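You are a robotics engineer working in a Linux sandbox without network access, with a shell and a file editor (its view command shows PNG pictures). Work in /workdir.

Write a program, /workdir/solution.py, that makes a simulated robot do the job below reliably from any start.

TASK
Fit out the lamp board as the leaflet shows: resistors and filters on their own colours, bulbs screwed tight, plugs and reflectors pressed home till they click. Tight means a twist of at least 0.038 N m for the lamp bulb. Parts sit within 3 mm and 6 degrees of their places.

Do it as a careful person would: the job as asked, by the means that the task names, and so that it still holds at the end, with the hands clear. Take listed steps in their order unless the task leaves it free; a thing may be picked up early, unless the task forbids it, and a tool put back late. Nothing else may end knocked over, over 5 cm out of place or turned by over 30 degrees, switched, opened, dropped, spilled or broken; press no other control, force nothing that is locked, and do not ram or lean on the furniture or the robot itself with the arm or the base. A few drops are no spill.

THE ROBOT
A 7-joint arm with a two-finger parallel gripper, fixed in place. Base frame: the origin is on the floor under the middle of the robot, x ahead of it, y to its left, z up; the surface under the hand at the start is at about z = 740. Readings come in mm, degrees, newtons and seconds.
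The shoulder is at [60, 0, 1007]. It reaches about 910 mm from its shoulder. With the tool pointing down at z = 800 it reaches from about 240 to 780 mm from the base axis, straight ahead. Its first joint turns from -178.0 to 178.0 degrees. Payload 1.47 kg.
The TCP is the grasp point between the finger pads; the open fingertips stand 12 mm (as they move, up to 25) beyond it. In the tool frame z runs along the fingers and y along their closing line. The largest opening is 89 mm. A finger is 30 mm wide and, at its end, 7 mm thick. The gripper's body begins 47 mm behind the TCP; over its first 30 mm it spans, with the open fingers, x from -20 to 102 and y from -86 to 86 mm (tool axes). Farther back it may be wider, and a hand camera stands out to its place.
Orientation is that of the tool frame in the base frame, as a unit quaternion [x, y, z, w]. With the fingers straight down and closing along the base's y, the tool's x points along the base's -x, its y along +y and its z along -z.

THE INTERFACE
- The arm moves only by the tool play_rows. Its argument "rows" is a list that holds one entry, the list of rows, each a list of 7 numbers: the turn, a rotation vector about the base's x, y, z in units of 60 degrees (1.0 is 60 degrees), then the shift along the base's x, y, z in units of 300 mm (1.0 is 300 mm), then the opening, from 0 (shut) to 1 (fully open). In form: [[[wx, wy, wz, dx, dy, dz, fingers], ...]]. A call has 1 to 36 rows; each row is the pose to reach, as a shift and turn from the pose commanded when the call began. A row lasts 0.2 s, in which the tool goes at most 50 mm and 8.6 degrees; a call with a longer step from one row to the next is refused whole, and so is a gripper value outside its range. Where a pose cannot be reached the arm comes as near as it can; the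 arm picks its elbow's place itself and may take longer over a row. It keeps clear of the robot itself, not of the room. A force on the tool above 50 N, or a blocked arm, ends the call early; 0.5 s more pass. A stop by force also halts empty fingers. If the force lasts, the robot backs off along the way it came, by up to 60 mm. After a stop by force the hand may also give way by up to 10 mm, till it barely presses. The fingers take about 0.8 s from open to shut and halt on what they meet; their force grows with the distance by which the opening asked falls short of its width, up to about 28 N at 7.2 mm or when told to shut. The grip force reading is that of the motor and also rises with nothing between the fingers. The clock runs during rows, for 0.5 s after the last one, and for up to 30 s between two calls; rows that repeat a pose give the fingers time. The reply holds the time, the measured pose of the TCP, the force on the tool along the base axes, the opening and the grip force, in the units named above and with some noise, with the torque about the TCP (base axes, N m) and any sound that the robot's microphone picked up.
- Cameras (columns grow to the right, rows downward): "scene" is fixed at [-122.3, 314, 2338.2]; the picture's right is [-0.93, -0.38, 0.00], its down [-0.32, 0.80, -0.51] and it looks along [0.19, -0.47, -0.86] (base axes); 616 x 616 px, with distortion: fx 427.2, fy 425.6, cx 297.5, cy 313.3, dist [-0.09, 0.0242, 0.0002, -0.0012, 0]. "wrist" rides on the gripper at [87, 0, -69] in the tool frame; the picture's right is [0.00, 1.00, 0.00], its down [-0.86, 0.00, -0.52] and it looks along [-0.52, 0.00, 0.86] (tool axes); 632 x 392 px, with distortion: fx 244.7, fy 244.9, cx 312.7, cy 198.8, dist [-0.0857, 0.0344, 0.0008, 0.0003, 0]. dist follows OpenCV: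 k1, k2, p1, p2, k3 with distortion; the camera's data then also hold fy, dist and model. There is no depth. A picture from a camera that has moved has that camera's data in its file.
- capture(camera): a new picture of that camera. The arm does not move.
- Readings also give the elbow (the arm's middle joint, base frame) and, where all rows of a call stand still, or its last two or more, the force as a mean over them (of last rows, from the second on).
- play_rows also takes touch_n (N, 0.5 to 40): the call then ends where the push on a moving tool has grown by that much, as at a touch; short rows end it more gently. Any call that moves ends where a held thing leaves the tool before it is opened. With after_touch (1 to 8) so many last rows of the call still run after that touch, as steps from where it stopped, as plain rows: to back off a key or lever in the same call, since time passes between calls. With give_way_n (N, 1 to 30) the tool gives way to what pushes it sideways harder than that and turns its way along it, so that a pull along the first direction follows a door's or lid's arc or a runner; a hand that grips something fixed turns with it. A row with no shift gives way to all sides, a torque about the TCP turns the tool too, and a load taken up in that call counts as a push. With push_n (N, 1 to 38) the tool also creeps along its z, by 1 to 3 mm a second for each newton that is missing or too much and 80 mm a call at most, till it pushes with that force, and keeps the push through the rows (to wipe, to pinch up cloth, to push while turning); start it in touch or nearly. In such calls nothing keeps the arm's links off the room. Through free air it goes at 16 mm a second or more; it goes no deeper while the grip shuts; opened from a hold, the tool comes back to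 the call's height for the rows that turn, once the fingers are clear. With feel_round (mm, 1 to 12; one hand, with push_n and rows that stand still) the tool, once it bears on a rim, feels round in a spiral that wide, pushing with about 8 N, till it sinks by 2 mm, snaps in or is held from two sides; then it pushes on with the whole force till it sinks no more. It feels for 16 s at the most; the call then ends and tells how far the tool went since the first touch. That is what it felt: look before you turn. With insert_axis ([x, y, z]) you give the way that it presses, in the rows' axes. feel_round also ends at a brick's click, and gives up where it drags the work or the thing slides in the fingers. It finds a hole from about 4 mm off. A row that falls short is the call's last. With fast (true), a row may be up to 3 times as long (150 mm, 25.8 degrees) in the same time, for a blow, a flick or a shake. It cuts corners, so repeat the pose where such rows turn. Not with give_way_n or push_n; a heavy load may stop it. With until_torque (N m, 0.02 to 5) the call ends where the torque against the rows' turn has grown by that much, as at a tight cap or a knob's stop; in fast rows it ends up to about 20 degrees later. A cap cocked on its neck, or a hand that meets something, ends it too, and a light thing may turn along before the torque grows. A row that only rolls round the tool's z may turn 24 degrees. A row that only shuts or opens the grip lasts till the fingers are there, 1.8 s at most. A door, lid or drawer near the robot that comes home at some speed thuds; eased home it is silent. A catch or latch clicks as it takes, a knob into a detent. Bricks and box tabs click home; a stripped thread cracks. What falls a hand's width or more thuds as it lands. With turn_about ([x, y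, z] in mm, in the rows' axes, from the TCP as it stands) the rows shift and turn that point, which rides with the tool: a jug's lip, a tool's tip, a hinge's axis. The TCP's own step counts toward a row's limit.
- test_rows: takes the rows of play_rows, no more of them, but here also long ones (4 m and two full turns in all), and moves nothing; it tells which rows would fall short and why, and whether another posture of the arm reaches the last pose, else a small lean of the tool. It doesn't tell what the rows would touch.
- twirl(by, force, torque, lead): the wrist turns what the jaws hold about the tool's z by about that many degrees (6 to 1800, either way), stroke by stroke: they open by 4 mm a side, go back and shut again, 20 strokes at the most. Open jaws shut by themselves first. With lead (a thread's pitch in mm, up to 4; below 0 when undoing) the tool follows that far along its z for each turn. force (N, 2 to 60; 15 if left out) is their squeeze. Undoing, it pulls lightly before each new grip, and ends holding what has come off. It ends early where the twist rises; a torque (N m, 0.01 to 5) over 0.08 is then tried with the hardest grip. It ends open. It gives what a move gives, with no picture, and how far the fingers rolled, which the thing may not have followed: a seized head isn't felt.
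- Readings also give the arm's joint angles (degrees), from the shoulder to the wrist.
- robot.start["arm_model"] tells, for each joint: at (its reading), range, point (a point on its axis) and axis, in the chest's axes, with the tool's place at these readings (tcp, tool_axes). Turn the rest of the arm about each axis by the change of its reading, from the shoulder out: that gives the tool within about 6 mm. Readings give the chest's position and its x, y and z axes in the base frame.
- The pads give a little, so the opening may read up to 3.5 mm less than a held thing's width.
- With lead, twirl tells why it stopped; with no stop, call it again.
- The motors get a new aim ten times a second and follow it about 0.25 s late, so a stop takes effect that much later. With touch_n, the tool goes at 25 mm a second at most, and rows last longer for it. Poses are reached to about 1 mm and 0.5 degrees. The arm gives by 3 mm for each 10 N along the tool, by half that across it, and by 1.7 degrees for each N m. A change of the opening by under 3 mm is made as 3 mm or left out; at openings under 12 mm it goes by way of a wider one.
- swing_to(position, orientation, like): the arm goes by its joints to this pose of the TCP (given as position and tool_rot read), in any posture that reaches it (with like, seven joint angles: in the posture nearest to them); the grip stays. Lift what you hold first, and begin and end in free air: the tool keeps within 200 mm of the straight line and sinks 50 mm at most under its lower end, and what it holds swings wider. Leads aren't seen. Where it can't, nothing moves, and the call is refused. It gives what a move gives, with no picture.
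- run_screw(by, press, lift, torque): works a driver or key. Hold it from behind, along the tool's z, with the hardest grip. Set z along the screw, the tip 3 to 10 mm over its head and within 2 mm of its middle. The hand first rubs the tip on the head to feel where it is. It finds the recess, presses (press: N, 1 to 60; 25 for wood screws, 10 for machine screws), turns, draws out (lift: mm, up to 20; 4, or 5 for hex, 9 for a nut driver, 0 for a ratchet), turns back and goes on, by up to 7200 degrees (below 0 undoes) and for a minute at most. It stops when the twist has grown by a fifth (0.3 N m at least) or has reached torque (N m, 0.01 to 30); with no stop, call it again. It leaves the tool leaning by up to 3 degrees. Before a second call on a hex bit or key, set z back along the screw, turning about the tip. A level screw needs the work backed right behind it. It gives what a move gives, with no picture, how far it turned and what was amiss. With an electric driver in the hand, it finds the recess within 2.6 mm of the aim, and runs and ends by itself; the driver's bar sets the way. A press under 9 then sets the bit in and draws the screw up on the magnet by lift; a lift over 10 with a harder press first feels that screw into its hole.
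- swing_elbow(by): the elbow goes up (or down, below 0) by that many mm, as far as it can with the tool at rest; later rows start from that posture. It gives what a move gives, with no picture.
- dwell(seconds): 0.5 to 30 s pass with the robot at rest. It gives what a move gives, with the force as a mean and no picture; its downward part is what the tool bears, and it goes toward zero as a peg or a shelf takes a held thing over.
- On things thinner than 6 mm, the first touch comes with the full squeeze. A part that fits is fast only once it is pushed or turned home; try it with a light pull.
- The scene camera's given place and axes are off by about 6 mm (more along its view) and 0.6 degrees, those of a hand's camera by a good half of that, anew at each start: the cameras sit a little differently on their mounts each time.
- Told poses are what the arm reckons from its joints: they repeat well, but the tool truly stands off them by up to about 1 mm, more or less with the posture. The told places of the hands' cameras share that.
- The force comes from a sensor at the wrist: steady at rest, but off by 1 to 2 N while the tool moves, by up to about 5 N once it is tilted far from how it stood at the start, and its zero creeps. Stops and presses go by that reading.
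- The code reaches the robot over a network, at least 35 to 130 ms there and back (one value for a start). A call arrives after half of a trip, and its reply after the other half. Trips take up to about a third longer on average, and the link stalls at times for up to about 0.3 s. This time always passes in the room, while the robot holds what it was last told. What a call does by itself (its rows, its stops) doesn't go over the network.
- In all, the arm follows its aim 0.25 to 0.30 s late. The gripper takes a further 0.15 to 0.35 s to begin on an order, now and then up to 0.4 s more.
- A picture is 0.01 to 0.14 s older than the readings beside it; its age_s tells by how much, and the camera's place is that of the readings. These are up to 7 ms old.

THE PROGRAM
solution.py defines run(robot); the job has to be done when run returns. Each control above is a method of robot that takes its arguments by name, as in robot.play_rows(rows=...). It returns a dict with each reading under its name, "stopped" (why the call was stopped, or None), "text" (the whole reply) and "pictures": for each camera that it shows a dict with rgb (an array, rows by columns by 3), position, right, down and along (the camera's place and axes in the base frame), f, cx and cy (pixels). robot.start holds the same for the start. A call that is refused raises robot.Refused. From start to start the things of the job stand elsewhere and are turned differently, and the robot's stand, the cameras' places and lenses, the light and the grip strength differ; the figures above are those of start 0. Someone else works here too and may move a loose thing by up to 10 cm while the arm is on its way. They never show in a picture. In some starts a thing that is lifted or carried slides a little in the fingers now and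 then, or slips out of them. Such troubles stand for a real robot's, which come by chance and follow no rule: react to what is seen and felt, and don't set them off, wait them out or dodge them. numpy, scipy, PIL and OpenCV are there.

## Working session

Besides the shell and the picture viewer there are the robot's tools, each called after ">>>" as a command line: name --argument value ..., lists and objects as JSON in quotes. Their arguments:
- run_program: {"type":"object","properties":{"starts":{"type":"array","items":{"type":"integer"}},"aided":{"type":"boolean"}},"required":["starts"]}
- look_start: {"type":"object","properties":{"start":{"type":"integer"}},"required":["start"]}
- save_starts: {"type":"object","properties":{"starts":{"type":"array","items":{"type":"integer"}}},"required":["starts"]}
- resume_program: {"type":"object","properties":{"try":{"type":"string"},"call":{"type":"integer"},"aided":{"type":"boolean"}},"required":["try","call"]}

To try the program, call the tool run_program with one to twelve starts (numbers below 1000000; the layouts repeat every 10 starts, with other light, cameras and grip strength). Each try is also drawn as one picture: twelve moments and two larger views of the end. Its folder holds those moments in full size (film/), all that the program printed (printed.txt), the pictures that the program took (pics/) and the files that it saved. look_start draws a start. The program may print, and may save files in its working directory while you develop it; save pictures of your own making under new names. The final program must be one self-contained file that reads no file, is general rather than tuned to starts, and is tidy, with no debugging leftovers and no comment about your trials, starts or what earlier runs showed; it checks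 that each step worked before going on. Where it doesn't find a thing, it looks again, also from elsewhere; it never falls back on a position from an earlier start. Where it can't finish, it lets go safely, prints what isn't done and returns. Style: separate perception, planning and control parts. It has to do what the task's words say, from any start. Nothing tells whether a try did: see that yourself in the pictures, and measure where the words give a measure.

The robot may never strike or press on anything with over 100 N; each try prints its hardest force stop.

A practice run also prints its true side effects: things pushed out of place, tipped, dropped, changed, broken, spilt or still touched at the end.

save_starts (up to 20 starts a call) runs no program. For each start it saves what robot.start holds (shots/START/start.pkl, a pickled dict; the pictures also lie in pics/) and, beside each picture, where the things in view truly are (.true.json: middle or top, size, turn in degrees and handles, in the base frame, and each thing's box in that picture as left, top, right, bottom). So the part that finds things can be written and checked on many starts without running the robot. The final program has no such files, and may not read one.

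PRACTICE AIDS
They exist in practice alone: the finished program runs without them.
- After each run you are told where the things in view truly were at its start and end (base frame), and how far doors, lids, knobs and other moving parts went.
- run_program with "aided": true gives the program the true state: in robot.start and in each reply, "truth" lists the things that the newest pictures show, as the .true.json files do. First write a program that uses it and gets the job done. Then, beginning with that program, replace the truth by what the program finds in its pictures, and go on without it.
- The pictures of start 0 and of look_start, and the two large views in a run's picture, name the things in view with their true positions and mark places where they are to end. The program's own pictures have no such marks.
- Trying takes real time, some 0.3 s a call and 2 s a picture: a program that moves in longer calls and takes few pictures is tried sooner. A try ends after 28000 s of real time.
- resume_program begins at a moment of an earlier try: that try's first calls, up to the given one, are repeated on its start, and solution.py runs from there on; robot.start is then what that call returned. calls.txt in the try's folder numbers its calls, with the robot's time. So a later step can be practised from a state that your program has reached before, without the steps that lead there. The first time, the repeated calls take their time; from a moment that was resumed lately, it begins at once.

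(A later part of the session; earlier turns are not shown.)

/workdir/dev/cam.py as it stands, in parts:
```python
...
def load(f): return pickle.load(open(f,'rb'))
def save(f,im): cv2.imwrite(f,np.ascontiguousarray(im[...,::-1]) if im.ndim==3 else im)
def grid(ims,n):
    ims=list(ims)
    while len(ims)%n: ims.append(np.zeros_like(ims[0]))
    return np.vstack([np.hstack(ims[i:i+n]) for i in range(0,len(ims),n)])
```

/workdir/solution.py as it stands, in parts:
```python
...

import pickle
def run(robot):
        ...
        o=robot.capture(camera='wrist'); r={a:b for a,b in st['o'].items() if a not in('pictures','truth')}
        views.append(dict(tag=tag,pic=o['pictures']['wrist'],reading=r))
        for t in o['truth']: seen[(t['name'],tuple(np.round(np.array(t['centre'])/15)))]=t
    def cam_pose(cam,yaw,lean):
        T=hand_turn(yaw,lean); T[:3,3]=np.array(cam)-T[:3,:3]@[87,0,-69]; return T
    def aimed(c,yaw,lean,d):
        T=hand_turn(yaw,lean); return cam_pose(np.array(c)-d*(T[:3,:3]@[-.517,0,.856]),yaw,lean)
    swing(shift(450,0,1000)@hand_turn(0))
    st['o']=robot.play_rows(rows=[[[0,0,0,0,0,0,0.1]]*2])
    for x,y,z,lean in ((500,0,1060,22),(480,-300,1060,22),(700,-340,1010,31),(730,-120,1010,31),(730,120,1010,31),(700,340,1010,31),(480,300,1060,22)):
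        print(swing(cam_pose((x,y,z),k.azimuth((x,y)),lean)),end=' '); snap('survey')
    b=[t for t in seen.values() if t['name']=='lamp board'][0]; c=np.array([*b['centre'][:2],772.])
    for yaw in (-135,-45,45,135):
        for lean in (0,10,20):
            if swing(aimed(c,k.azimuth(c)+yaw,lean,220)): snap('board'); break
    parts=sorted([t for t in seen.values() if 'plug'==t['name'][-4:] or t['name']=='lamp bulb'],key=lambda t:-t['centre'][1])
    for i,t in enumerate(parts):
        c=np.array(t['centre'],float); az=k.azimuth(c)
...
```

View /workdir/start0/pics/000_wrist.png

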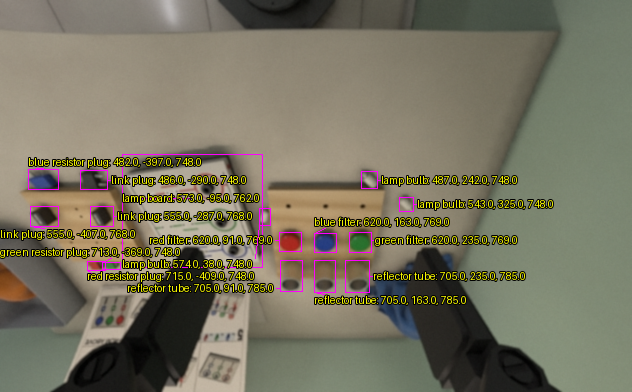

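```bash
cd /workdir; cat dev/cam.py; cat dev/list_truth.py; python3 dev/list_truth.py 0 4 9; cat dev/t2.py
```

```text
import numpy as np, cv2, pickle
from scipy.spatial.transform import Rotation as Rot
class Cam:
    def __init__(s,pic,corr=None):
        s.rgb=pic['rgb']; s.R=Rot.from_matrix(np.array([pic['right'],pic['down'],pic['along']]).T).as_matrix(); s.p=np.array(pic['position'],float)
        s.K=np.array([[pic['f'],0,pic['cx']],[0,pic['fy'],pic['cy']],[0,0,1]]); s.d=np.array(pic['dist'],float)
        if corr is not None:
            s.p=s.p+s.R@corr[:3]; s.R=s.R@Rot.from_rotvec(corr[3:6],degrees=True).as_matrix()
    def proj(s,P):
        c=(np.asarray(P,float)-s.p)@s.R; x=c[...,0]/c[...,2]; y=c[...,1]/c[...,2]; r=x*x+y*y; k1,k2,p1,p2,k3=s.d
        g=1+r*(k1+r*(k2+r*k3))
        return np.stack([s.K[0,0]*(x*g+2*p1*x*y+p2*(r+2*x*x))+s.K[0,2], s.K[1,1]*(y*g+p1*(r+2*y*y)+2*p2*x*y)+s.K[1,2]],-1)
    def ray(s,uv):
        n=cv2.undistortPointsIter(np.asarray(uv,float).reshape(-1,1,2),s.K,s.d,None,None,(3,50,1e-9)).reshape(-1,2)
        return np.c_[n,np.ones(len(n))]@s.R.T
    def onplane(s,uv,z):
        r=s.ray(uv); return s.p+r*((z-s.p[2])/r[:,2])[:,None]
    def ortho(s,o,ex,ey,nx,ny):
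        i,j=np.meshgrid(np.arange(nx),np.arange(ny)); P=np.array(o)+i[...,None]*np.array(ex)+j[...,None]*np.array(ey)
        uv=s.proj(P).astype(np.float32); return cv2.remap(s.rgb,uv[...,0],uv[...,1],cv2.INTER_CUBIC)
def load(f): return pickle.load(open(f,'rb'))
def save(f,im): cv2.imwrite(f,np.ascontiguousarray(im[...,::-1]) if im.ndim==3 else im)
def grid(ims,n):
    ims=list(ims)
    while len(ims)%n: ims.append(np.zeros_like(ims[0]))
    return np.vstack([np.hstack(ims[i:i+n]) for i in range(0,len(ims),n)])
import json,pickle,sys
for s in map(int,sys.argv[1:]):
    d=pickle.load(open(f'shots/{s}/start.pkl','rb'))
    print('=== start',s,d['position'],d['joint angles'], d['chest position'])
    w=d['pictures']['wrist']; print('  wrist f',w['f'],w['cx'],w['cy'],w['dist'],w['rgb'].shape, w['position']-d['position'], w['along'])
    t={}
    for c in('scene','wrist'):
        for th in json.load(open(f'shots/{s}/pics/000_{c}.true.json'))['things']:
            t[(th['name'],tuple(th.get('centre',())))]=th
    for k in sorted(t):
        th=t[k]
        if 'filter' in k[0] or 'refl' in k[0]: continue
        print('   ',' '.join(f'{b}' if a in('name','centre') else f'{a}={b}' for a,b in th.items() if a not in('box','size','foot_top_z')))
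=== start 0 [365.9, 139.5, 1092.6] [68.6, -33.8, -31.3, 121.5, -16.8, 88.3, -137.7] [-0.1, -0.1, 1007.0]
  wrist f 244.7 312.7 198.8 [-0.0857  0.0344  0.0008  0.0003  0.    ] (392, 632, 3) [-87.6  -0.2  70.4] [ 0.517  -0.0009 -0.856 ]
    blue resistor plug [482.0, -397.0, 748.0] yaw=-170.0 tilt=90
    green resistor plug [713.0, -369.0, 748.0] yaw=-104.0 tilt=90
    lamp board [573.0, -95.0, 762.0] yaw=8.0 tilt=0
    lamp bulb [487.0, 242.0, 748.0] yaw=-133.0 tilt=90
    lamp bulb [543.0, 325.0, 748.0] yaw=48.0 tilt=90
    lamp bulb [574.0, 38.0, 748.0] yaw=-24.0 tilt=90
    link plug [486.0, -290.0, 748.0] yaw=86.0 tilt=90
    link plug [555.0, -407.0, 768.0] yaw=-90.0 tilt=0
    link plug [555.0, -287.0, 768.0] yaw=-90.0 tilt=0
    red resistor plug [715.0, -409.0, 748.0] yaw=-94.0 tilt=90
=== start 4 [378.7, -99.0, 1087.3] [-91.3, -50.4, 45.2, 120.8, 33.6, 98.1, 126.7] [-0.1, 0.1, 1006.9]
  wrist f 244.7 312.7 198.8 [-0.0857  0.0344  0.0008  0.0003  0.    ] (392, 632, 3) [-87.1  -0.1  70.1] [ 0.5175  0.0013 -0.8557]
    blue resistor plug [667.0, -138.0, 748.0] yaw=178.0 tilt=90
    green resistor plug [723.0, -204.0, 748.0] yaw=-10.0 tilt=90
    lamp board [655.0, 1.0, 762.0] yaw=178.0 tilt=0
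    lamp bulb [491.0, 286.0, 748.0] yaw=68.0 tilt=90
    lamp bulb [540.0, 191.0, 768.0] yaw=-90.0 tilt=0
    lamp bulb [564.0, 411.0, 748.0] yaw=-18.0 tilt=90
    link plug [555.0, -247.0, 768.0] yaw=-90.0 tilt=0
    link plug [578.0, -358.0, 748.0] yaw=9.0 tilt=90
    link plug [679.0, -357.0, 748.0] yaw=166.0 tilt=90
    red resistor plug [734.0, -286.0, 748.0] yaw=-107.0 tilt=90
=== start 9 [456.7, -252.8, 1071.0] [-32.5, -1.7, 0.0, 101.8, 0.0, 79.9, 147.5] [-0.0, 0.2, 1007.0]
  wrist f 244.7 312.7 198.8 [-0.0857  0.0344  0.0008  0.0003  0.    ] (392, 632, 3) [-85.7  -0.3  70.2] [ 0.5174 -0.0012 -0.8558]
    blue resistor plug [715.0, -175.0, 748.0] yaw=-6.0 tilt=90
    green resistor plug [619.0, -380.0, 748.0] yaw=33.0 tilt=90
    lamp board [599.0, 2.0, 762.0] yaw=95.0 tilt=0
    lamp bulb [477.0, 255.0, 748.0] yaw=103.0 tilt=90
    link plug [482.0, -284.0, 748.0] yaw=24.0 tilt=90
    link plug [539.0, -143.0, 754.0] yaw=94.0 tilt=43
    link plug [555.0, -247.0, 768.0] yaw=-90.0 tilt=0
    plug rack [600.0, -247.0, 751.0] yaw=-90.0 tilt=0
    red resistor plug [740.0, -282.0, 748.0] yaw=172.0 tilt=90
import sys; sys.path.insert(0,'/workdir/dev')
from cam import *
from scipy.optimize import least_squares
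from scipy.ndimage import map_coordinates
np.set_printoptions(precision=3,suppress=True,linewidth=200)
def model(g):
    ringy,ringr,barx,rail1,rail2,s0,s1,s2,s3,pitch=g
    P=[];N=[];T=[]
    for lx in(-pitch,0,pitch):
        for a in np.arange(15,360,30):
            n=np.array([np.cos(np.radians(a)),np.sin(np.radians(a))]); P.append(np.array([lx,ringy])+ringr*n);N.append(n);T.append(0)
        for y in(22,14,6,-38,-45,-85): P.append([lx,y]);N.append([1,0]);T.append(1)
        for y in(-6,-17,-29):
            for s in(-1,1): P.append([lx+s*barx,y]);N.append([1,0]);T.append(2)
    for x in(-92,-60,-45,-30,-15,15,30,45,60,92):
        for y in(rail1,rail2): P.append([x,y]);N.append([0,1]);T.append(3)
    return np.array(P,float),np.array(N,float),np.array(T)
g0=np.array([57,26,13,93,-92,-8,-27,-56,-75,75.])
pics=[load(f'/workdir/runs/004_start1/v{i}.pkl')['pictures']['wrist'] for i in range(22)]
def world(P,b):
    a=np.radians(b[3]);R=np.array([[np.cos(a),-np.sin(a)],[np.sin(a),np.cos(a)]]); return np.c_[P@R.T+b[:2],np.full(len(P),b[2])]
def measure(cam,b,g,w):
    P,N,T=model(g); s=np.arange(-w,w+.01,.25)
    Q=(P[:,None]+N[:,None]*s[None,:,None]); uv=cam.proj(world(Q.reshape(-1,2),b))
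    im=(cam.rgb.astype(float)/255).min(2)
    v=map_coordinates(im,[uv[:,1],uv[:,0]],order=1,cval=0).reshape(len(P),-1)
    l=v[:,:3].mean(1);r=v[:,-3:].mean(1); bg=l[:,None]+(r-l)[:,None]*np.linspace(0,1,len(s))
    d=np.clip(1-v/np.maximum(bg,1e-3),0,1); ok=(np.minimum(l,r)>.3)&(np.abs(l-r)<.06)&(d.max(1)>.25)
    d=np.clip(d-.15*d.max(1)[:,None],0,None); off=(d*s).sum(1)/np.maximum(d.sum(1),1e-9)
    return ok,cam.proj(world(P+N*off[:,None],b))
def unpack(x):
    g=g0.copy(); g[[9,1,2,3,4]]=x[10:15]; return x[:6],x[6:10],g,x[15:]
def mk(p,c,k):
    cam=Cam(p,c)
    if len(k): cam.K[0,0]+=k[0];cam.K[1,1]+=k[1];cam.K[0,2]+=k[2];cam.K[1,2]+=k[3];cam.d[:2]+=k[4:6]*.01
    return cam
x=np.r_[np.zeros(6),589,-57,774,-89,g0[[9,1,2,3,4]]]
def resid(cam,b,g,m):
    P,N,T=model(g); ok,uv=m; W=cam.onplane(uv[ok],b[2]); a=np.radians(b[3]);R=np.array([[np.cos(a),-np.sin(a)],[np.sin(a),np.cos(a)]])
    return (((W[:,:2]-b[:2])@R-P[ok])*N[ok]).sum(1)
for it in range(5):
    if it==4: x=np.r_[x,np.zeros(6)]
    c,b,g,k=unpack(x); M=[measure(mk(p,c,k),b,g,6.5 if it<2 else 5.5) for p in pics]
    def f(x):
        c,b,g,k=unpack(x); return np.concatenate([resid(mk(p,c,k),b,g,m) for p,m in zip(pics,M)])
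    r=least_squares(f,x,loss='soft_l1',f_scale=.3); x=r.x
    print(it,len(r.fun),np.median(np.abs(r.fun))*1.48,x)
    if it>=3:
        c,b,g,k=unpack(x)
        for i,(p,m) in enumerate(zip(pics,M)):
            cam=mk(p,c,k); r=least_squares(lambda bb:resid(cam,bb,g,m),b,loss='soft_l1',f_scale=.1); print('   ',i,m[0].sum(),r.x-b,round(np.median(np.abs(r.fun))*1.48,3)) if i%3==0 and it==3 else 0
        pickle.dump((c,b,g,k),open(f'/workdir/dev/ba{it}.pkl','wb'))
c,b,g,k=load('/workdir/dev/ba3.pkl'); ims=[]
for p,m in zip(pics,M):
    cam=mk(p,c,k); bb=least_squares(lambda bb:resid(cam,bb,g,m),b,loss='soft_l1',f_scale=.1).x
    a=np.radians(bb[3]); ex=np.array([np.cos(a),np.sin(a),0]); ey=np.array([-np.sin(a),np.cos(a),0])
    ims.append(cam.ortho(bb[:3]-130*ex-110*ey,ex*.2,ey*.2,1301,1101))
im=np.median(ims,0); np.save('/workdir/dev/board.npy',im.astype(np.uint8))
gm=im.mean(2)
def edges(v,o,thr=4):
    d=np.abs(np.convolve(v,[1,1,0,-1,-1],'same')); d[:3]=0;d[-3:]=0
    return [round(o+.2*(np.arange(i-4,i+5)*d[i-4:i+5]).sum()/d[i-4:i+5].sum(),2) for i in range(5,len(v)-5) if d[i]==d[i-4:i+5].max() and d[i]>thr]
print('x edges',np.array(edges(gm[640:660].mean(0),-130,15)))
print('y edges',np.array(edges(gm[:,820:860].mean(1),-110,15)))
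print('bar',np.array(edges(gm[:,650+60:650+70].mean(1),-110,25)))
print('ring',np.array(edges(gm[830:840].mean(0),-130,25)))
for lx in(-g[9],0,g[9]):
    for y in(-8,-27,-56,-75):
        i=int(round((lx+130)/.2));j=int((y+110)/.2); w=gm[j-14:j+15,i-14:i+15]; d=np.clip(70-w,0,None); yy,xx=np.mgrid[-14:15,-14:15]*.2
        print(round((d*xx).sum()/d.sum()+i*.2-130,2),round((d*yy).sum()/d.sum()+y,2),end=' | ')
    print()
print(gm[int((110-27)/.2),650-30:650+31:2].round())
```

```bash
cd /workdir; python3 - <<'E'
s=open('solution.py').read()
s=s.replace("    st['o']=robot.play_rows(rows=[[[0,0,0,0,0,0,0.1]]*2])\n","")
s=s.replace("((500,0,1060,22),(480,-300,1060,22),(700,-340,1010,31),(730,-120,1010,31),(730,120,1010,31),(700,340,1010,31),(480,300,1060,22))",
"((470,0,1050,25),(450,-300,1050,25),(660,-330,1020,31),(680,-110,1020,31),(680,110,1020,31),(660,330,1020,31),(450,300,1050,25))")
open('solution.py','w').write(s)
open('dev/collect.py','w').write(s[s.index('import pickle'):])
E
```

```text
(no output)
```

>>> run_program --starts '[10,1,2,3,4,5,6,7,8,9]' --aided true

```text
start 10: the program ran to its end; ended at 77 s after 57 calls; force stops 0; side effects: none; picture: runs/013_start10/film.png
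truly, at the start (base frame, mm): lamp board middle [573.0, -95.0, 762.0], turned 8.0 degrees; red filter middle [620.0, 91.0, 769.0], turned -90.0 degrees; green filter middle [620.0, 235.0, 769.0], turned -90.0 degrees; blue filter middle [620.0, 163.0, 769.0], turned -90.0 degrees; link plug middle [555.0, -287.0, 768.0], turned -90.0 degrees; red resistor plug middle [715.0, -409.0, 748.0], turned -94.0 degrees; lamp bulb middle [543.0, 325.0, 748.0], turned 48.0 degrees; reflector tube middle [705.0, 235.0, 785.0], turned -90.0 degrees; link plug middle [486.0, -290.0, 748.0], turned 86.0 degrees; green resistor plug middle [713.0, -369.0, 748.0], turned -104.0 degrees; lamp bulb middle [487.0, 242.0, 748.0], turned -133.0 degrees; reflector tube middle [705.0, 163.0, 785.0], turned -90.0 degrees; link plug middle [555.0, -407.0, 768.0], turned -90.0 degrees; blue resistor plug middle [482.0, -397.0, 748.0], turned -170.0 degrees; lamp bulb middle [574.0, 38.0, 748.0], turned -24.0 degrees; reflector tube middle [705.0, 91.0, 785.0], turned -90.0 degrees
truly, at the end (base frame, mm): lamp board middle [573.0, -95.0, 762.0], turned 8.0 degrees; red filter middle [620.0, 91.0, 769.0], turned -90.0 degrees; link plug middle [555.0, -287.0, 768.0], turned -90.0 degrees; red resistor plug middle [715.0, -409.0, 748.0], turned -94.0 degrees; link plug middle [486.0, -290.0, 748.0], turned 86.0 degrees; green resistor plug middle [713.0, -369.0, 748.0], turned -104.0 degrees; reflector tube middle [705.0, 163.0, 785.0], turned -90.0 degrees; link plug middle [555.0, -407.0, 768.0], turned -90.0 degrees; blue resistor plug middle [482.0, -397.0, 748.0], turned -170.0 degrees; lamp bulb middle [574.0, 38.0, 748.0], turned -24.0 degrees; reflector tube middle [705.0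, 91.0, 785.0], turned -90.0 degrees; plug rack middle [600.0, -347.0, 751.0], turned -90.0 degrees; rag tub middle [749.0, -599.0, 775.0], turned -90.0 degrees; lamp board leaflet middle [881.0, -216.0, 873.0], turned -84.0 degrees; polishing cloth middle [729.0, -636.0, 773.0], its own corners [[713.0, -522.0, 745.0], [768.0, -610.0, 745.0], [802.0, -703.0, 708.0], [643.0, -619.0, 750.0]], 18% lying open
True True True False False True True 9 29

start 1: the program ran to its end; ended at 74 s after 57 calls; force stops 0; side effects: none; picture: runs/013_start1/film.png
truly, at the start (base frame, mm): lamp board middle [589.0, -57.0, 762.0], turned -89.0 degrees; red filter middle [620.0, 141.0, 769.0], turned -90.0 degrees; green filter middle [620.0, 285.0, 769.0], turned -90.0 degrees; blue filter middle [620.0, 213.0, 769.0], turned -90.0 degrees; link plug middle [482.0, -285.0, 748.0], turned -99.0 degrees; red resistor plug middle [713.0, -329.0, 748.0], turned -118.0 degrees; lamp bulb middle [496.0, 366.0, 748.0], turned 149.0 degrees; reflector tube middle [705.0, 285.0, 785.0], turned -90.0 degrees; link plug middle [480.0, -221.0, 748.0], turned 120.0 degrees; green resistor plug middle [730.0, -379.0, 748.0], turned 176.0 degrees; lamp bulb middle [623.0, 380.0, 748.0], turned 109.0 degrees; reflector tube middle [705.0, 213.0, 785.0], turned -90.0 degrees; link plug middle [619.0, -410.0, 748.0], turned -102.0 degrees; blue resistor plug middle [524.0, -406.0, 748.0], turned 173.0 degrees; lamp bulb middle [587.0, 94.0, 748.0], turned -2.0 degrees; reflector tube middle [705.0, 141.0, 785.0], turned -90.0 degrees
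truly, at the end (base frame, mm): lamp board middle [589.0, -57.0, 762.0], turned -89.0 degrees; red filter middle [620.0, 141.0, 769.0], turned -90.0 degrees; green filter middle [620.0, 285.0, 769.0], turned -90.0 degrees; blue filter middle [620.0, 213.0, 769.0], turned -90.0 degrees; red resistor plug middle [713.0, -329.0, 748.0], turned -118.0 degrees; lamp bulb middle [496.0, 366.0, 748.0], turned 149.0 degrees; reflector tube middle [705.0, 285.0, 785.0], turned -90.0 degrees; link plug middle [480.0, -221.0, 748.0], turned 120.0 degrees; green resistor plug middle [730.0, -379.0, 748.0], turned 176.0 degrees; lamp bulb middle [623.0, 380.0, 748.0], turned 109.0 degrees; reflector tube middle [705.0, 213.0, 785.0], turned -90.0 degrees; link plug middle [619.0, -410.0, 748.0], turned -102.0 degrees; blue resistor plug middle [524.0, -406.0, 748.0], turned 173.0 degrees; lamp bulb middle [587.0, 94.0, 748.0], turned -2.0 degrees; reflector tube middle [705.0, 141.0, 785.0], turned -90.0 degrees; plug rack middle [600.0, -297.0, 751.0], turned -90.0 degrees
True True True False False True True 9 29

start 2: the program ran to its end; ended at 73 s after 57 calls; force stops 0; side effects: none; picture: runs/013_start2/film.png
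truly, at the start (base frame, mm): lamp board middle [575.0, 44.0, 762.0], turned -85.0 degrees; red filter middle [620.0, 241.0, 769.0], turned -90.0 degrees; green filter middle [620.0, 385.0, 769.0], turned -90.0 degrees; blue filter middle [620.0, 313.0, 769.0], turned -90.0 degrees; link plug middle [529.0, -310.0, 748.0], turned -170.0 degrees; red resistor plug middle [645.0, -197.0, 768.0], turned -90.0 degrees; lamp bulb middle [492.0, 438.0, 748.0], turned -172.0 degrees; reflector tube middle [705.0, 385.0, 785.0], turned -90.0 degrees; link plug middle [555.0, -197.0, 768.0], turned -90.0 degrees; green resistor plug middle [722.0, -185.0, 748.0], turned -10.0 degrees; lamp bulb middle [548.0, 460.0, 748.0], turned 73.0 degrees; reflector tube middle [705.0, 313.0, 785.0], turned -90.0 degrees; link plug middle [555.0, -257.0, 768.0], turned -90.0 degrees; blue resistor plug middle [585.0, -309.0, 748.0], turned 75.0 degrees; lamp bulb middle [788.0, 348.0, 748.0], turned 139.0 degrees; reflector tube middle [705.0, 241.0, 785.0], turned -90.0 degrees
truly, at the end (base frame, mm): lamp board middle [575.0, 44.0, 762.0], turned -85.0 degrees; red filter middle [620.0, 241.0, 769.0], turned -90.0 degrees; green filter middle [620.0, 385.0, 769.0], turned -90.0 degrees; blue filter middle [620.0, 313.0, 769.0], turned -90.0 degrees; link plug middle [529.0, -310.0, 748.0], turned -170.0 degrees; red resistor plug middle [645.0, -197.0, 768.0], turned -90.0 degrees; lamp bulb middle [492.0, 438.0, 748.0], turned -172.0 degrees; reflector tube middle [705.0, 385.0, 785.0], turned -90.0 degrees; link plug middle [555.0, -197.0, 768.0], turned -90.0 degrees; green resistor plug middle [722.0, -185.0, 748.0], turned -10.0 degrees; lamp bulb middle [548.0, 460.0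, 748.0], turned 73.0 degrees; reflector tube middle [705.0, 313.0, 785.0], turned -90.0 degrees; link plug middle [555.0, -257.0, 768.0], turned -90.0 degrees; blue resistor plug middle [585.0, -309.0, 748.0], turned 75.0 degrees; lamp bulb middle [788.0, 348.0, 748.0], turned 139.0 degrees; reflector tube middle [705.0, 241.0, 785.0], turned -90.0 degrees
True True True False False True True 9 29

start 3: the program ran to its end; ended at 76 s after 57 calls; force stops 0; side effects: none; picture: runs/013_start3/film.png
truly, at the start (base frame, mm): lamp board middle [604.0, 7.0, 762.0], turned -87.0 degrees; red filter middle [620.0, 191.0, 769.0], turned -90.0 degrees; green filter middle [620.0, 335.0, 769.0], turned -90.0 degrees; blue filter middle [620.0, 263.0, 769.0], turned -90.0 degrees; link plug middle [555.0, -187.0, 768.0], turned -90.0 degrees; red resistor plug middle [742.0, -255.0, 748.0], turned -84.0 degrees; lamp bulb middle [610.0, 422.0, 748.0], turned -143.0 degrees; reflector tube middle [705.0, 335.0, 785.0], turned -90.0 degrees; link plug middle [565.0, -399.0, 759.0], turned -85.0 degrees; green resistor plug middle [722.0, -294.0, 748.0], turned 170.0 degrees; lamp bulb middle [488.0, 324.0, 748.0], turned -128.0 degrees; reflector tube middle [705.0, 263.0, 785.0], turned -90.0 degrees; link plug middle [488.0, -226.0, 748.0], turned -87.0 degrees; blue resistor plug middle [645.0, -187.0, 768.0], turned -90.0 degrees; reflector tube middle [705.0, 191.0, 785.0], turned -90.0 degrees; bulb rack middle [625.0, 263.0, 749.0], turned -90.0 degrees
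truly, at the end (base frame, mm): lamp board middle [604.0, 7.0, 762.0], turned -87.0 degrees; red filter middle [620.0, 191.0, 769.0], turned -90.0 degrees; blue filter middle [620.0, 263.0, 769.0], turned -90.0 degrees; link plug middle [555.0, -187.0, 768.0], turned -90.0 degrees; link plug middle [565.0, -399.0, 759.0], turned -85.0 degrees; green resistor plug middle [722.0, -294.0, 748.0], turned 170.0 degrees; reflector tube middle [705.0, 263.0, 785.0], turned -90.0 degrees; link plug middle [488.0, -226.0, 748.0], turned -87.0 degrees; blue resistor plug middle [645.0, -187.0, 768.0], turned -90.0 degrees; reflector tube middle [705.0, 191.0, 785.0], turned -90.0 degrees; plug rack middle [600.0, -247.0, 751.0], turned -90.0 degrees; rag tub middle [749.0, -499.0, 775.0], turned -90.0 degrees; polishing cloth middle [729.0, -536.0, 773.0], its own corners [[713.0, -422.0, 745.0], [768.0, -510.0, 745.0], [802.0, -603.0, 708.0], [643.0, -519.0, 750.0]], 18% lying open; lamp board leaflet middle [884.0, -87.0, 873.0], turned -91.0 degrees
True True True False False True True 9 29

start 4: the program ran to its end; ended at 73 s after 57 calls; force stops 0; side effects: none; picture: runs/013_start4/film.png
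truly, at the start (base frame, mm): lamp board middle [655.0, 1.0, 762.0], turned 178.0 degrees; red filter middle [620.0, 191.0, 769.0], turned -90.0 degrees; green filter middle [620.0, 335.0, 769.0], turned -90.0 degrees; blue filter middle [620.0, 263.0, 769.0], turned -90.0 degrees; link plug middle [578.0, -358.0, 748.0], turned 9.0 degrees; red resistor plug middle [734.0, -286.0, 748.0], turned -107.0 degrees; lamp bulb middle [564.0, 411.0, 748.0], turned -18.0 degrees; reflector tube middle [705.0, 335.0, 785.0], turned -90.0 degrees; link plug middle [555.0, -247.0, 768.0], turned -90.0 degrees; green resistor plug middle [723.0, -204.0, 748.0], turned -10.0 degrees; lamp bulb middle [491.0, 286.0, 748.0], turned 68.0 degrees; reflector tube middle [705.0, 263.0, 785.0], turned -90.0 degrees; link plug middle [679.0, -357.0, 748.0], turned 166.0 degrees; blue resistor plug middle [667.0, -138.0, 748.0], turned 178.0 degrees; lamp bulb middle [540.0, 191.0, 768.0], turned -90.0 degrees; reflector tube middle [705.0, 191.0, 785.0], turned -90.0 degrees
truly, at the end (base frame, mm): lamp board middle [655.0, 1.0, 762.0], turned 178.0 degrees; green filter middle [620.0, 335.0, 769.0], turned -90.0 degrees; blue filter middle [620.0, 263.0, 769.0], turned -90.0 degrees; link plug middle [578.0, -358.0, 748.0], turned 9.0 degrees; red resistor plug middle [734.0, -286.0, 748.0], turned -107.0 degrees; lamp bulb middle [564.0, 411.0, 748.0], turned -18.0 degrees; reflector tube middle [705.0, 335.0, 785.0], turned -90.0 degrees; link plug middle [555.0, -247.0, 768.0], turned -90.0 degrees; green resistor plug middle [723.0, -204.0, 748.0], turned -10.0 degrees; lamp bulb middle [491.0, 286.0, 748.0], turned 68.0 degrees; reflector tube middle [705.0, 263.0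, 785.0], turned -90.0 degrees; link plug middle [679.0, -357.0, 748.0], turned 166.0 degrees; blue resistor plug middle [667.0, -138.0, 748.0], turned 178.0 degrees; lamp bulb middle [540.0, 191.0, 768.0], turned -90.0 degrees; reflector tube middle [705.0, 191.0, 785.0], turned -90.0 degrees; plug rack middle [600.0, -247.0, 751.0], turned -90.0 degrees
True True True False False True True 9 29

start 5: the program ran to its end; ended at 76 s after 57 calls; force stops 0; side effects: none; picture: runs/013_start5/film.png
truly, at the start (base frame, mm): lamp board middle [642.0, -99.0, 762.0], turned 88.0 degrees; red filter middle [620.0, 91.0, 769.0], turned -90.0 degrees; green filter middle [620.0, 235.0, 769.0], turned -90.0 degrees; blue filter middle [620.0, 163.0, 769.0], turned -90.0 degrees; link plug middle [487.0, -279.0, 748.0], turned -79.0 degrees; red resistor plug middle [696.0, -441.0, 748.0], turned 124.0 degrees; lamp bulb middle [492.0, 267.0, 748.0], turned 48.0 degrees; reflector tube middle [705.0, 235.0, 785.0], turned -90.0 degrees; link plug middle [556.0, -318.0, 768.0], turned -102.0 degrees; green resistor plug middle [720.0, -318.0, 748.0], turned 88.0 degrees; lamp bulb middle [543.0, 290.0, 748.0], turned 178.0 degrees; reflector tube middle [705.0, 163.0, 785.0], turned -90.0 degrees; link plug middle [560.0, -444.0, 748.0], turned 131.0 degrees; blue resistor plug middle [656.0, -278.0, 768.0], turned -102.0 degrees; lamp bulb middle [772.0, 155.0, 748.0], turned -111.0 degrees; reflector tube middle [705.0, 91.0, 785.0], turned -90.0 degrees
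truly, at the end (base frame, mm): lamp board middle [642.0, -99.0, 762.0], turned 88.0 degrees; red filter middle [620.0, 91.0, 769.0], turned -90.0 degrees; green filter middle [620.0, 235.0, 769.0], turned -90.0 degrees; blue filter middle [620.0, 163.0, 769.0], turned -90.0 degrees; link plug middle [487.0, -279.0, 748.0], turned -79.0 degrees; red resistor plug middle [696.0, -441.0, 748.0], turned 124.0 degrees; lamp bulb middle [492.0, 267.0, 748.0], turned 48.0 degrees; reflector tube middle [705.0, 235.0, 785.0], turned -90.0 degrees; link plug middle [556.0, -318.0, 768.0], turned -102.0 degrees; green resistor plug middle [720.0, -318.0, 748.0], turned 88.0 degrees; lamp bulb middle [543.0, 290.0, 748.0], turned 178.0 degrees; reflector tube middle [705.0, 163.0, 785.0], turned -90.0 degrees; link plug middle [560.0, -444.0, 748.0], turned 131.0 degrees; blue resistor plug middle [656.0, -278.0, 768.0], turned -102.0 degrees; lamp bulb middle [772.0, 155.0, 748.0], turned -111.0 degrees; reflector tube middle [705.0, 91.0, 785.0], turned -90.0 degrees
True True True False False True True 9 29

start 6: the program ran to its end; ended at 77 s after 57 calls; force stops 0; side effects: none; picture: runs/013_start6/film.png
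truly, at the start (base frame, mm): lamp board middle [590.0, 12.0, 762.0], turned -87.0 degrees; red filter middle [620.0, 191.0, 769.0], turned -90.0 degrees; green filter middle [620.0, 335.0, 769.0], turned -90.0 degrees; blue filter middle [620.0, 263.0, 769.0], turned -90.0 degrees; link plug middle [628.0, -170.0, 768.0], turned 101.0 degrees; red resistor plug middle [730.0, -239.0, 748.0], turned 112.0 degrees; lamp bulb middle [565.0, 412.0, 748.0], turned 151.0 degrees; reflector tube middle [705.0, 335.0, 785.0], turned -90.0 degrees; link plug middle [558.0, -253.0, 768.0], turned -74.0 degrees; green resistor plug middle [661.0, -286.0, 768.0], turned -74.0 degrees; lamp bulb middle [464.0, 336.0, 748.0], turned -68.0 degrees; reflector tube middle [705.0, 263.0, 785.0], turned -90.0 degrees; link plug middle [510.0, -351.0, 748.0], turned 96.0 degrees; blue resistor plug middle [500.0, -304.0, 748.0], turned 107.0 degrees; lamp bulb middle [772.0, 186.0, 748.0], turned 74.0 degrees; reflector tube middle [705.0, 191.0, 785.0], turned -90.0 degrees
truly, at the end (base frame, mm): lamp board middle [590.0, 12.0, 762.0], turned -87.0 degrees; red filter middle [620.0, 191.0, 769.0], turned -90.0 degrees; green filter middle [620.0, 335.0, 769.0], turned -90.0 degrees; blue filter middle [620.0, 263.0, 769.0], turned -90.0 degrees; link plug middle [628.0, -170.0, 768.0], turned 101.0 degrees; red resistor plug middle [730.0, -239.0, 748.0], turned 112.0 degrees; lamp bulb middle [565.0, 412.0, 748.0], turned 151.0 degrees; reflector tube middle [705.0, 335.0, 785.0], turned -90.0 degrees; link plug middle [558.0, -253.0, 768.0], turned -74.0 degrees; green resistor plug middle [661.0, -286.0, 768.0], turned -74.0 degrees; lamp bulb middle [464.0, 336.0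, 748.0], turned -68.0 degrees; reflector tube middle [705.0, 263.0, 785.0], turned -90.0 degrees; link plug middle [510.0, -351.0, 748.0], turned 96.0 degrees; blue resistor plug middle [500.0, -304.0, 748.0], turned 107.0 degrees; lamp bulb middle [772.0, 186.0, 748.0], turned 74.0 degrees; reflector tube middle [705.0, 191.0, 785.0], turned -90.0 degrees
True True True False False True True 9 29

start 7: the program ran to its end; ended at 78 s after 57 calls; force stops 0; side effects: none; picture: runs/013_start7/film.png
truly, at the start (base frame, mm): lamp board middle [639.0, -93.0, 762.0], turned -177.0 degrees; red filter middle [620.0, 91.0, 769.0], turned -90.0 degrees; green filter middle [620.0, 235.0, 769.0], turned -90.0 degrees; blue filter middle [620.0, 163.0, 769.0], turned -90.0 degrees; red resistor plug middle [729.0, -351.0, 748.0], turned -66.0 degrees; lamp bulb middle [632.0, 284.0, 748.0], turned -174.0 degrees; reflector tube middle [705.0, 235.0, 785.0], turned -90.0 degrees; link plug middle [555.0, -347.0, 768.0], turned -90.0 degrees; green resistor plug middle [712.0, -400.0, 748.0], turned -94.0 degrees; lamp bulb middle [554.0, 288.0, 748.0], turned 1.0 degrees; reflector tube middle [705.0, 163.0, 785.0], turned -90.0 degrees; blue resistor plug middle [722.0, -238.0, 748.0], turned -129.0 degrees; lamp bulb middle [787.0, 198.0, 748.0], turned 143.0 degrees; reflector tube middle [705.0, 91.0, 785.0], turned -90.0 degrees; bulb rack middle [625.0, 163.0, 749.0], turned -90.0 degrees; blue t-shirt middle [788.0, 386.0, 775.0], its own corners (two of the hem, then the upper outer ends) [[708.0, 391.0, 742.0], [784.0, 409.0, 741.0], [805.0, 288.0, 741.0], [728.0, 459.0, 743.0]], the middle of its top edge [881.0, 333.0, 742.0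], 17% lying open
truly, at the end (base frame, mm): lamp board middle [639.0, -93.0, 762.0], turned -177.0 degrees; red filter middle [620.0, 91.0, 769.0], turned -90.0 degrees; green filter middle [620.0, 235.0, 769.0], turned -90.0 degrees; blue filter middle [620.0, 163.0, 769.0], turned -90.0 degrees; link plug middle [500.0, -457.0, 748.0], turned -116.0 degrees; reflector tube middle [705.0, 235.0, 785.0], turned -90.0 degrees; link plug middle [555.0, -347.0, 768.0], turned -90.0 degrees; reflector tube middle [705.0, 163.0, 785.0], turned -90.0 degrees; link plug middle [485.0, -385.0, 748.0], turned -96.0 degrees; reflector tube middle [705.0, 91.0, 785.0], turned -90.0 degrees; plug rack middle [600.0, -347.0, 751.0], turned -90.0 degrees; rag tub middle [750.0, -599.0, 775.0], turned -90.0 degrees; polishing cloth middle [729.0, -636.0, 773.0], its own corners [[713.0, -522.0, 745.0], [768.0, -610.0, 745.0], [803.0, -702.0, 708.0], [643.0, -619.0, 750.0]], 18% lying open
True True True False False True True 9 29

start 8: the program ran to its end; ended at 80 s after 57 calls; force stops 0; side effects: none; picture: runs/013_start8/film.png
truly, at the start (base frame, mm): lamp board middle [609.0, -52.0, 762.0], turned -90.0 degrees; red filter middle [620.0, 141.0, 769.0], turned -90.0 degrees; green filter middle [620.0, 285.0, 769.0], turned -90.0 degrees; blue filter middle [620.0, 213.0, 769.0], turned -90.0 degrees; link plug middle [717.0, -197.0, 757.0], turned 94.0 degrees; red resistor plug middle [721.0, -345.0, 748.0], turned -169.0 degrees; lamp bulb middle [471.0, 221.0, 748.0], turned -84.0 degrees; reflector tube middle [705.0, 285.0, 785.0], turned -90.0 degrees; link plug middle [478.0, -216.0, 748.0], turned 124.0 degrees; green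 resistor plug middle [740.0, -263.0, 748.0], turned 29.0 degrees; lamp bulb middle [590.0, 382.0, 748.0], turned 19.0 degrees; reflector tube middle [705.0, 213.0, 785.0], turned -90.0 degrees; link plug middle [485.0, -310.0, 748.0], turned 93.0 degrees; blue resistor plug middle [645.0, -237.0, 768.0], turned -90.0 degrees; lamp bulb middle [528.0, 85.0, 748.0], turned 135.0 degrees; reflector tube middle [705.0, 141.0, 785.0], turned -90.0 degrees
truly, at the end (base frame, mm): lamp board middle [609.0, -52.0, 762.0], turned -90.0 degrees; red filter middle [620.0, 141.0, 769.0], turned -90.0 degrees; green filter middle [620.0, 285.0, 769.0], turned -90.0 degrees; blue filter middle [620.0, 213.0, 769.0], turned -90.0 degrees; link plug middle [717.0, -197.0, 757.0], turned 94.0 degrees; red resistor plug middle [721.0, -345.0, 748.0], turned -169.0 degrees; lamp bulb middle [471.0, 221.0, 748.0], turned -84.0 degrees; reflector tube middle [705.0, 285.0, 785.0], turned -90.0 degrees; link plug middle [478.0, -216.0, 748.0], turned 124.0 degrees; green resistor plug middle [740.0, -263.0, 748.0], turned 29.0 degrees; lamp bulb middle [590.0, 382.0, 748.0], turned 19.0 degrees; reflector tube middle [705.0, 213.0, 785.0], turned -90.0 degrees; link plug middle [485.0, -310.0, 748.0], turned 93.0 degrees; blue resistor plug middle [645.0, -237.0, 768.0], turned -90.0 degrees; lamp bulb middle [528.0, 85.0, 748.0], turned 135.0 degrees; reflector tube middle [705.0, 141.0, 785.0], turned -90.0 degrees
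True True True False False True True 9 29

start 9: the program ran to its end; ended at 72 s after 57 calls; force stops 0; side effects: none; picture: runs/013_start9/film.png
truly, at the start (base frame, mm): lamp board middle [599.0, 2.0, 762.0], turned 95.0 degrees; red filter middle [620.0, 191.0, 769.0], turned -90.0 degrees; green filter middle [620.0, 335.0, 769.0], turned -90.0 degrees; blue filter middle [620.0, 263.0, 769.0], turned -90.0 degrees; link plug middle [539.0, -143.0, 754.0], turned 94.0 degrees; red resistor plug middle [740.0, -282.0, 748.0], turned 172.0 degrees; lamp bulb middle [477.0, 255.0, 748.0], turned 103.0 degrees; reflector tube middle [705.0, 335.0, 785.0], turned -90.0 degrees; link plug middle [555.0, -247.0, 768.0], turned -90.0 degrees; green resistor plug middle [619.0, -380.0, 748.0], turned 33.0 degrees; reflector tube middle [705.0, 263.0, 785.0], turned -90.0 degrees; link plug middle [482.0, -284.0, 748.0], turned 24.0 degrees; blue resistor plug middle [715.0, -175.0, 748.0], turned -6.0 degrees; reflector tube middle [705.0, 191.0, 785.0], turned -90.0 degrees; plug rack middle [600.0, -247.0, 751.0], turned -90.0 degrees
truly, at the end (base frame, mm): lamp board middle [599.0, 2.0, 762.0], turned 95.0 degrees; red filter middle [620.0, 191.0, 769.0], turned -90.0 degrees; green filter middle [620.0, 335.0, 769.0], turned -90.0 degrees; blue filter middle [620.0, 263.0, 769.0], turned -90.0 degrees; link plug middle [539.0, -143.0, 754.0], turned 94.0 degrees; red resistor plug middle [740.0, -282.0, 748.0], turned 172.0 degrees; reflector tube middle [705.0, 335.0, 785.0], turned -90.0 degrees; link plug middle [555.0, -247.0, 768.0], turned -90.0 degrees; green resistor plug middle [619.0, -380.0, 748.0], turned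 33.0 degrees; reflector tube middle [705.0, 263.0, 785.0], turned -90.0 degrees; link plug middle [482.0, -284.0, 748.0], turned 24.0 degrees; blue resistor plug middle [715.0, -175.0, 748.0], turned -6.0 degrees; reflector tube middle [705.0, 191.0, 785.0], turned -90.0 degrees; plug rack middle [600.0, -247.0, 751.0], turned -90.0 degrees; rag tub middle [749.0, -499.0, 775.0], turned -90.0 degrees; polishing cloth middle [729.0, -536.0, 773.0], its own corners [[713.0, -422.0, 745.0], [768.0, -510.0, 745.0], [802.0, -603.0, 708.0], [643.0, -519.0, 750.0]], 18% lying open
True True True False False True True 9 29
```

```bash
cd /workdir; cat > dev/sheet2.py <<'E'
import sys; sys.path.insert(0,'/workdir/dev')
from cam import *
d=load(f'/workdir/runs/{sys.argv[1]}/data.pkl'); idx=[int(a) for a in sys.argv[2:]]
save('/workdir/dev/a.png',grid([d['views'][i]['pic']['rgb'] for i in idx],3))
E
python3 dev/sheet2.py 013_start7 0 1 2 3 4 5 6 7 8
```

```text
(no output)
```

View /workdir/dev/a.png

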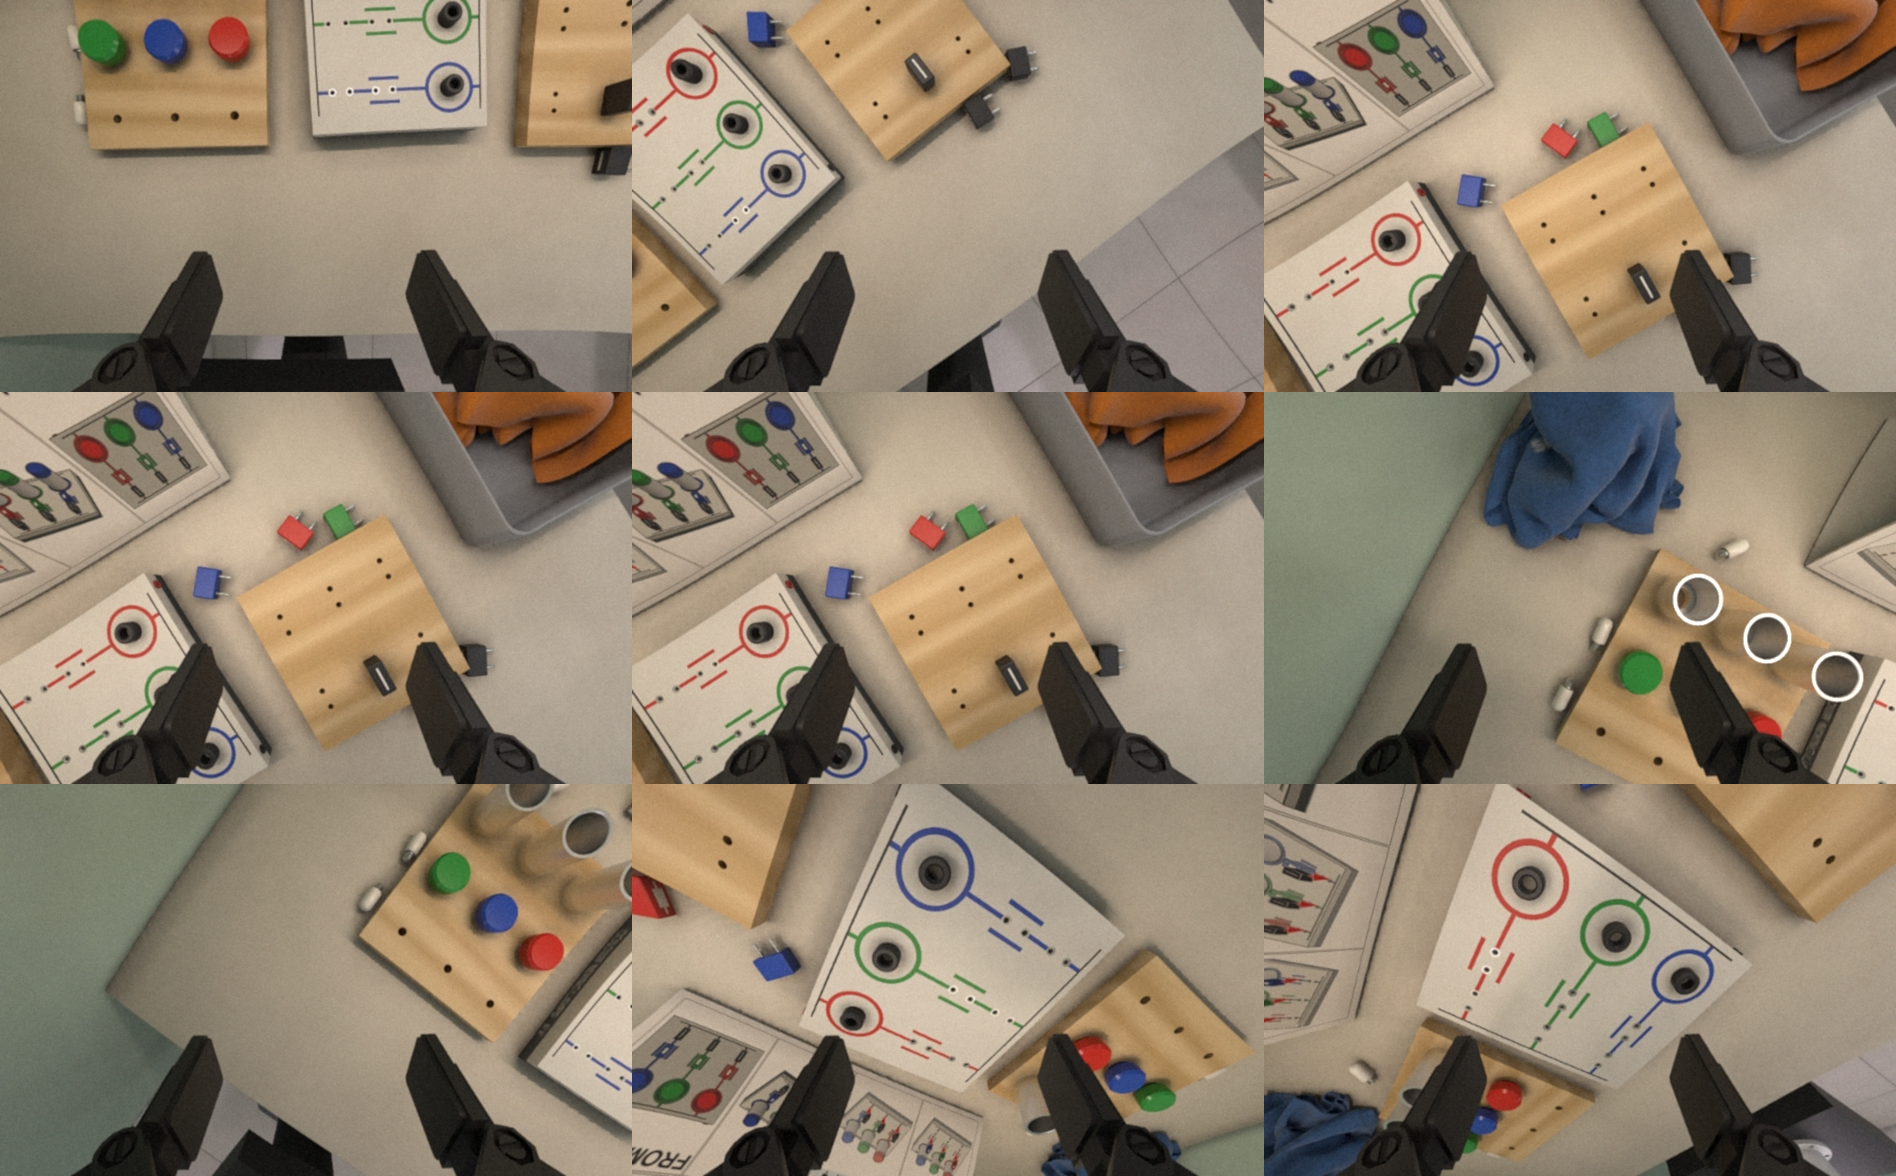

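```bash
cd /workdir; python3 - <<'E'
import sys; sys.path.insert(0,'/workdir/dev')
from cam import *
ims=[]
for s in (10,1,2,3,4,5,6,8,9):
    d=load(f'runs/013_start{s}/data.pkl'); ims.append(d['views'][5 if s%2 else 2]['pic']['rgb'])
save('dev/a.png',grid(ims,3))
print(d['views'][0]['reading'].keys()); print(d['truth'][:3])
E
```

```text
dict_keys(['stopped', 'text', 'time', 'position', 'tool_rot', 'contact_force', 'moment', 'finger_gap', 'grasp_force', 'joint angles', 'elbow', 'chest position', 'chest axes'])
[{'name': 'lamp board', 'centre': [599.0, 2.0, 762.0], 'size': [240.0, 200.0, 44.0], 'yaw': 95.0, 'tilt': 0, 'foot_top_z': [740.0, 784.0]}, {'name': 'red filter', 'centre': [620.0, 191.0, 769.0], 'size': [44.0, 44.0, 21.0], 'yaw': -90.0, 'tilt': 0, 'foot_top_z': [759.0, 780.0]}, {'name': 'green filter', 'centre': [620.0, 335.0, 769.0], 'size': [44.0, 44.0, 21.0], 'yaw': -90.0, 'tilt': 0, 'foot_top_z': [759.0, 780.0]}]
```

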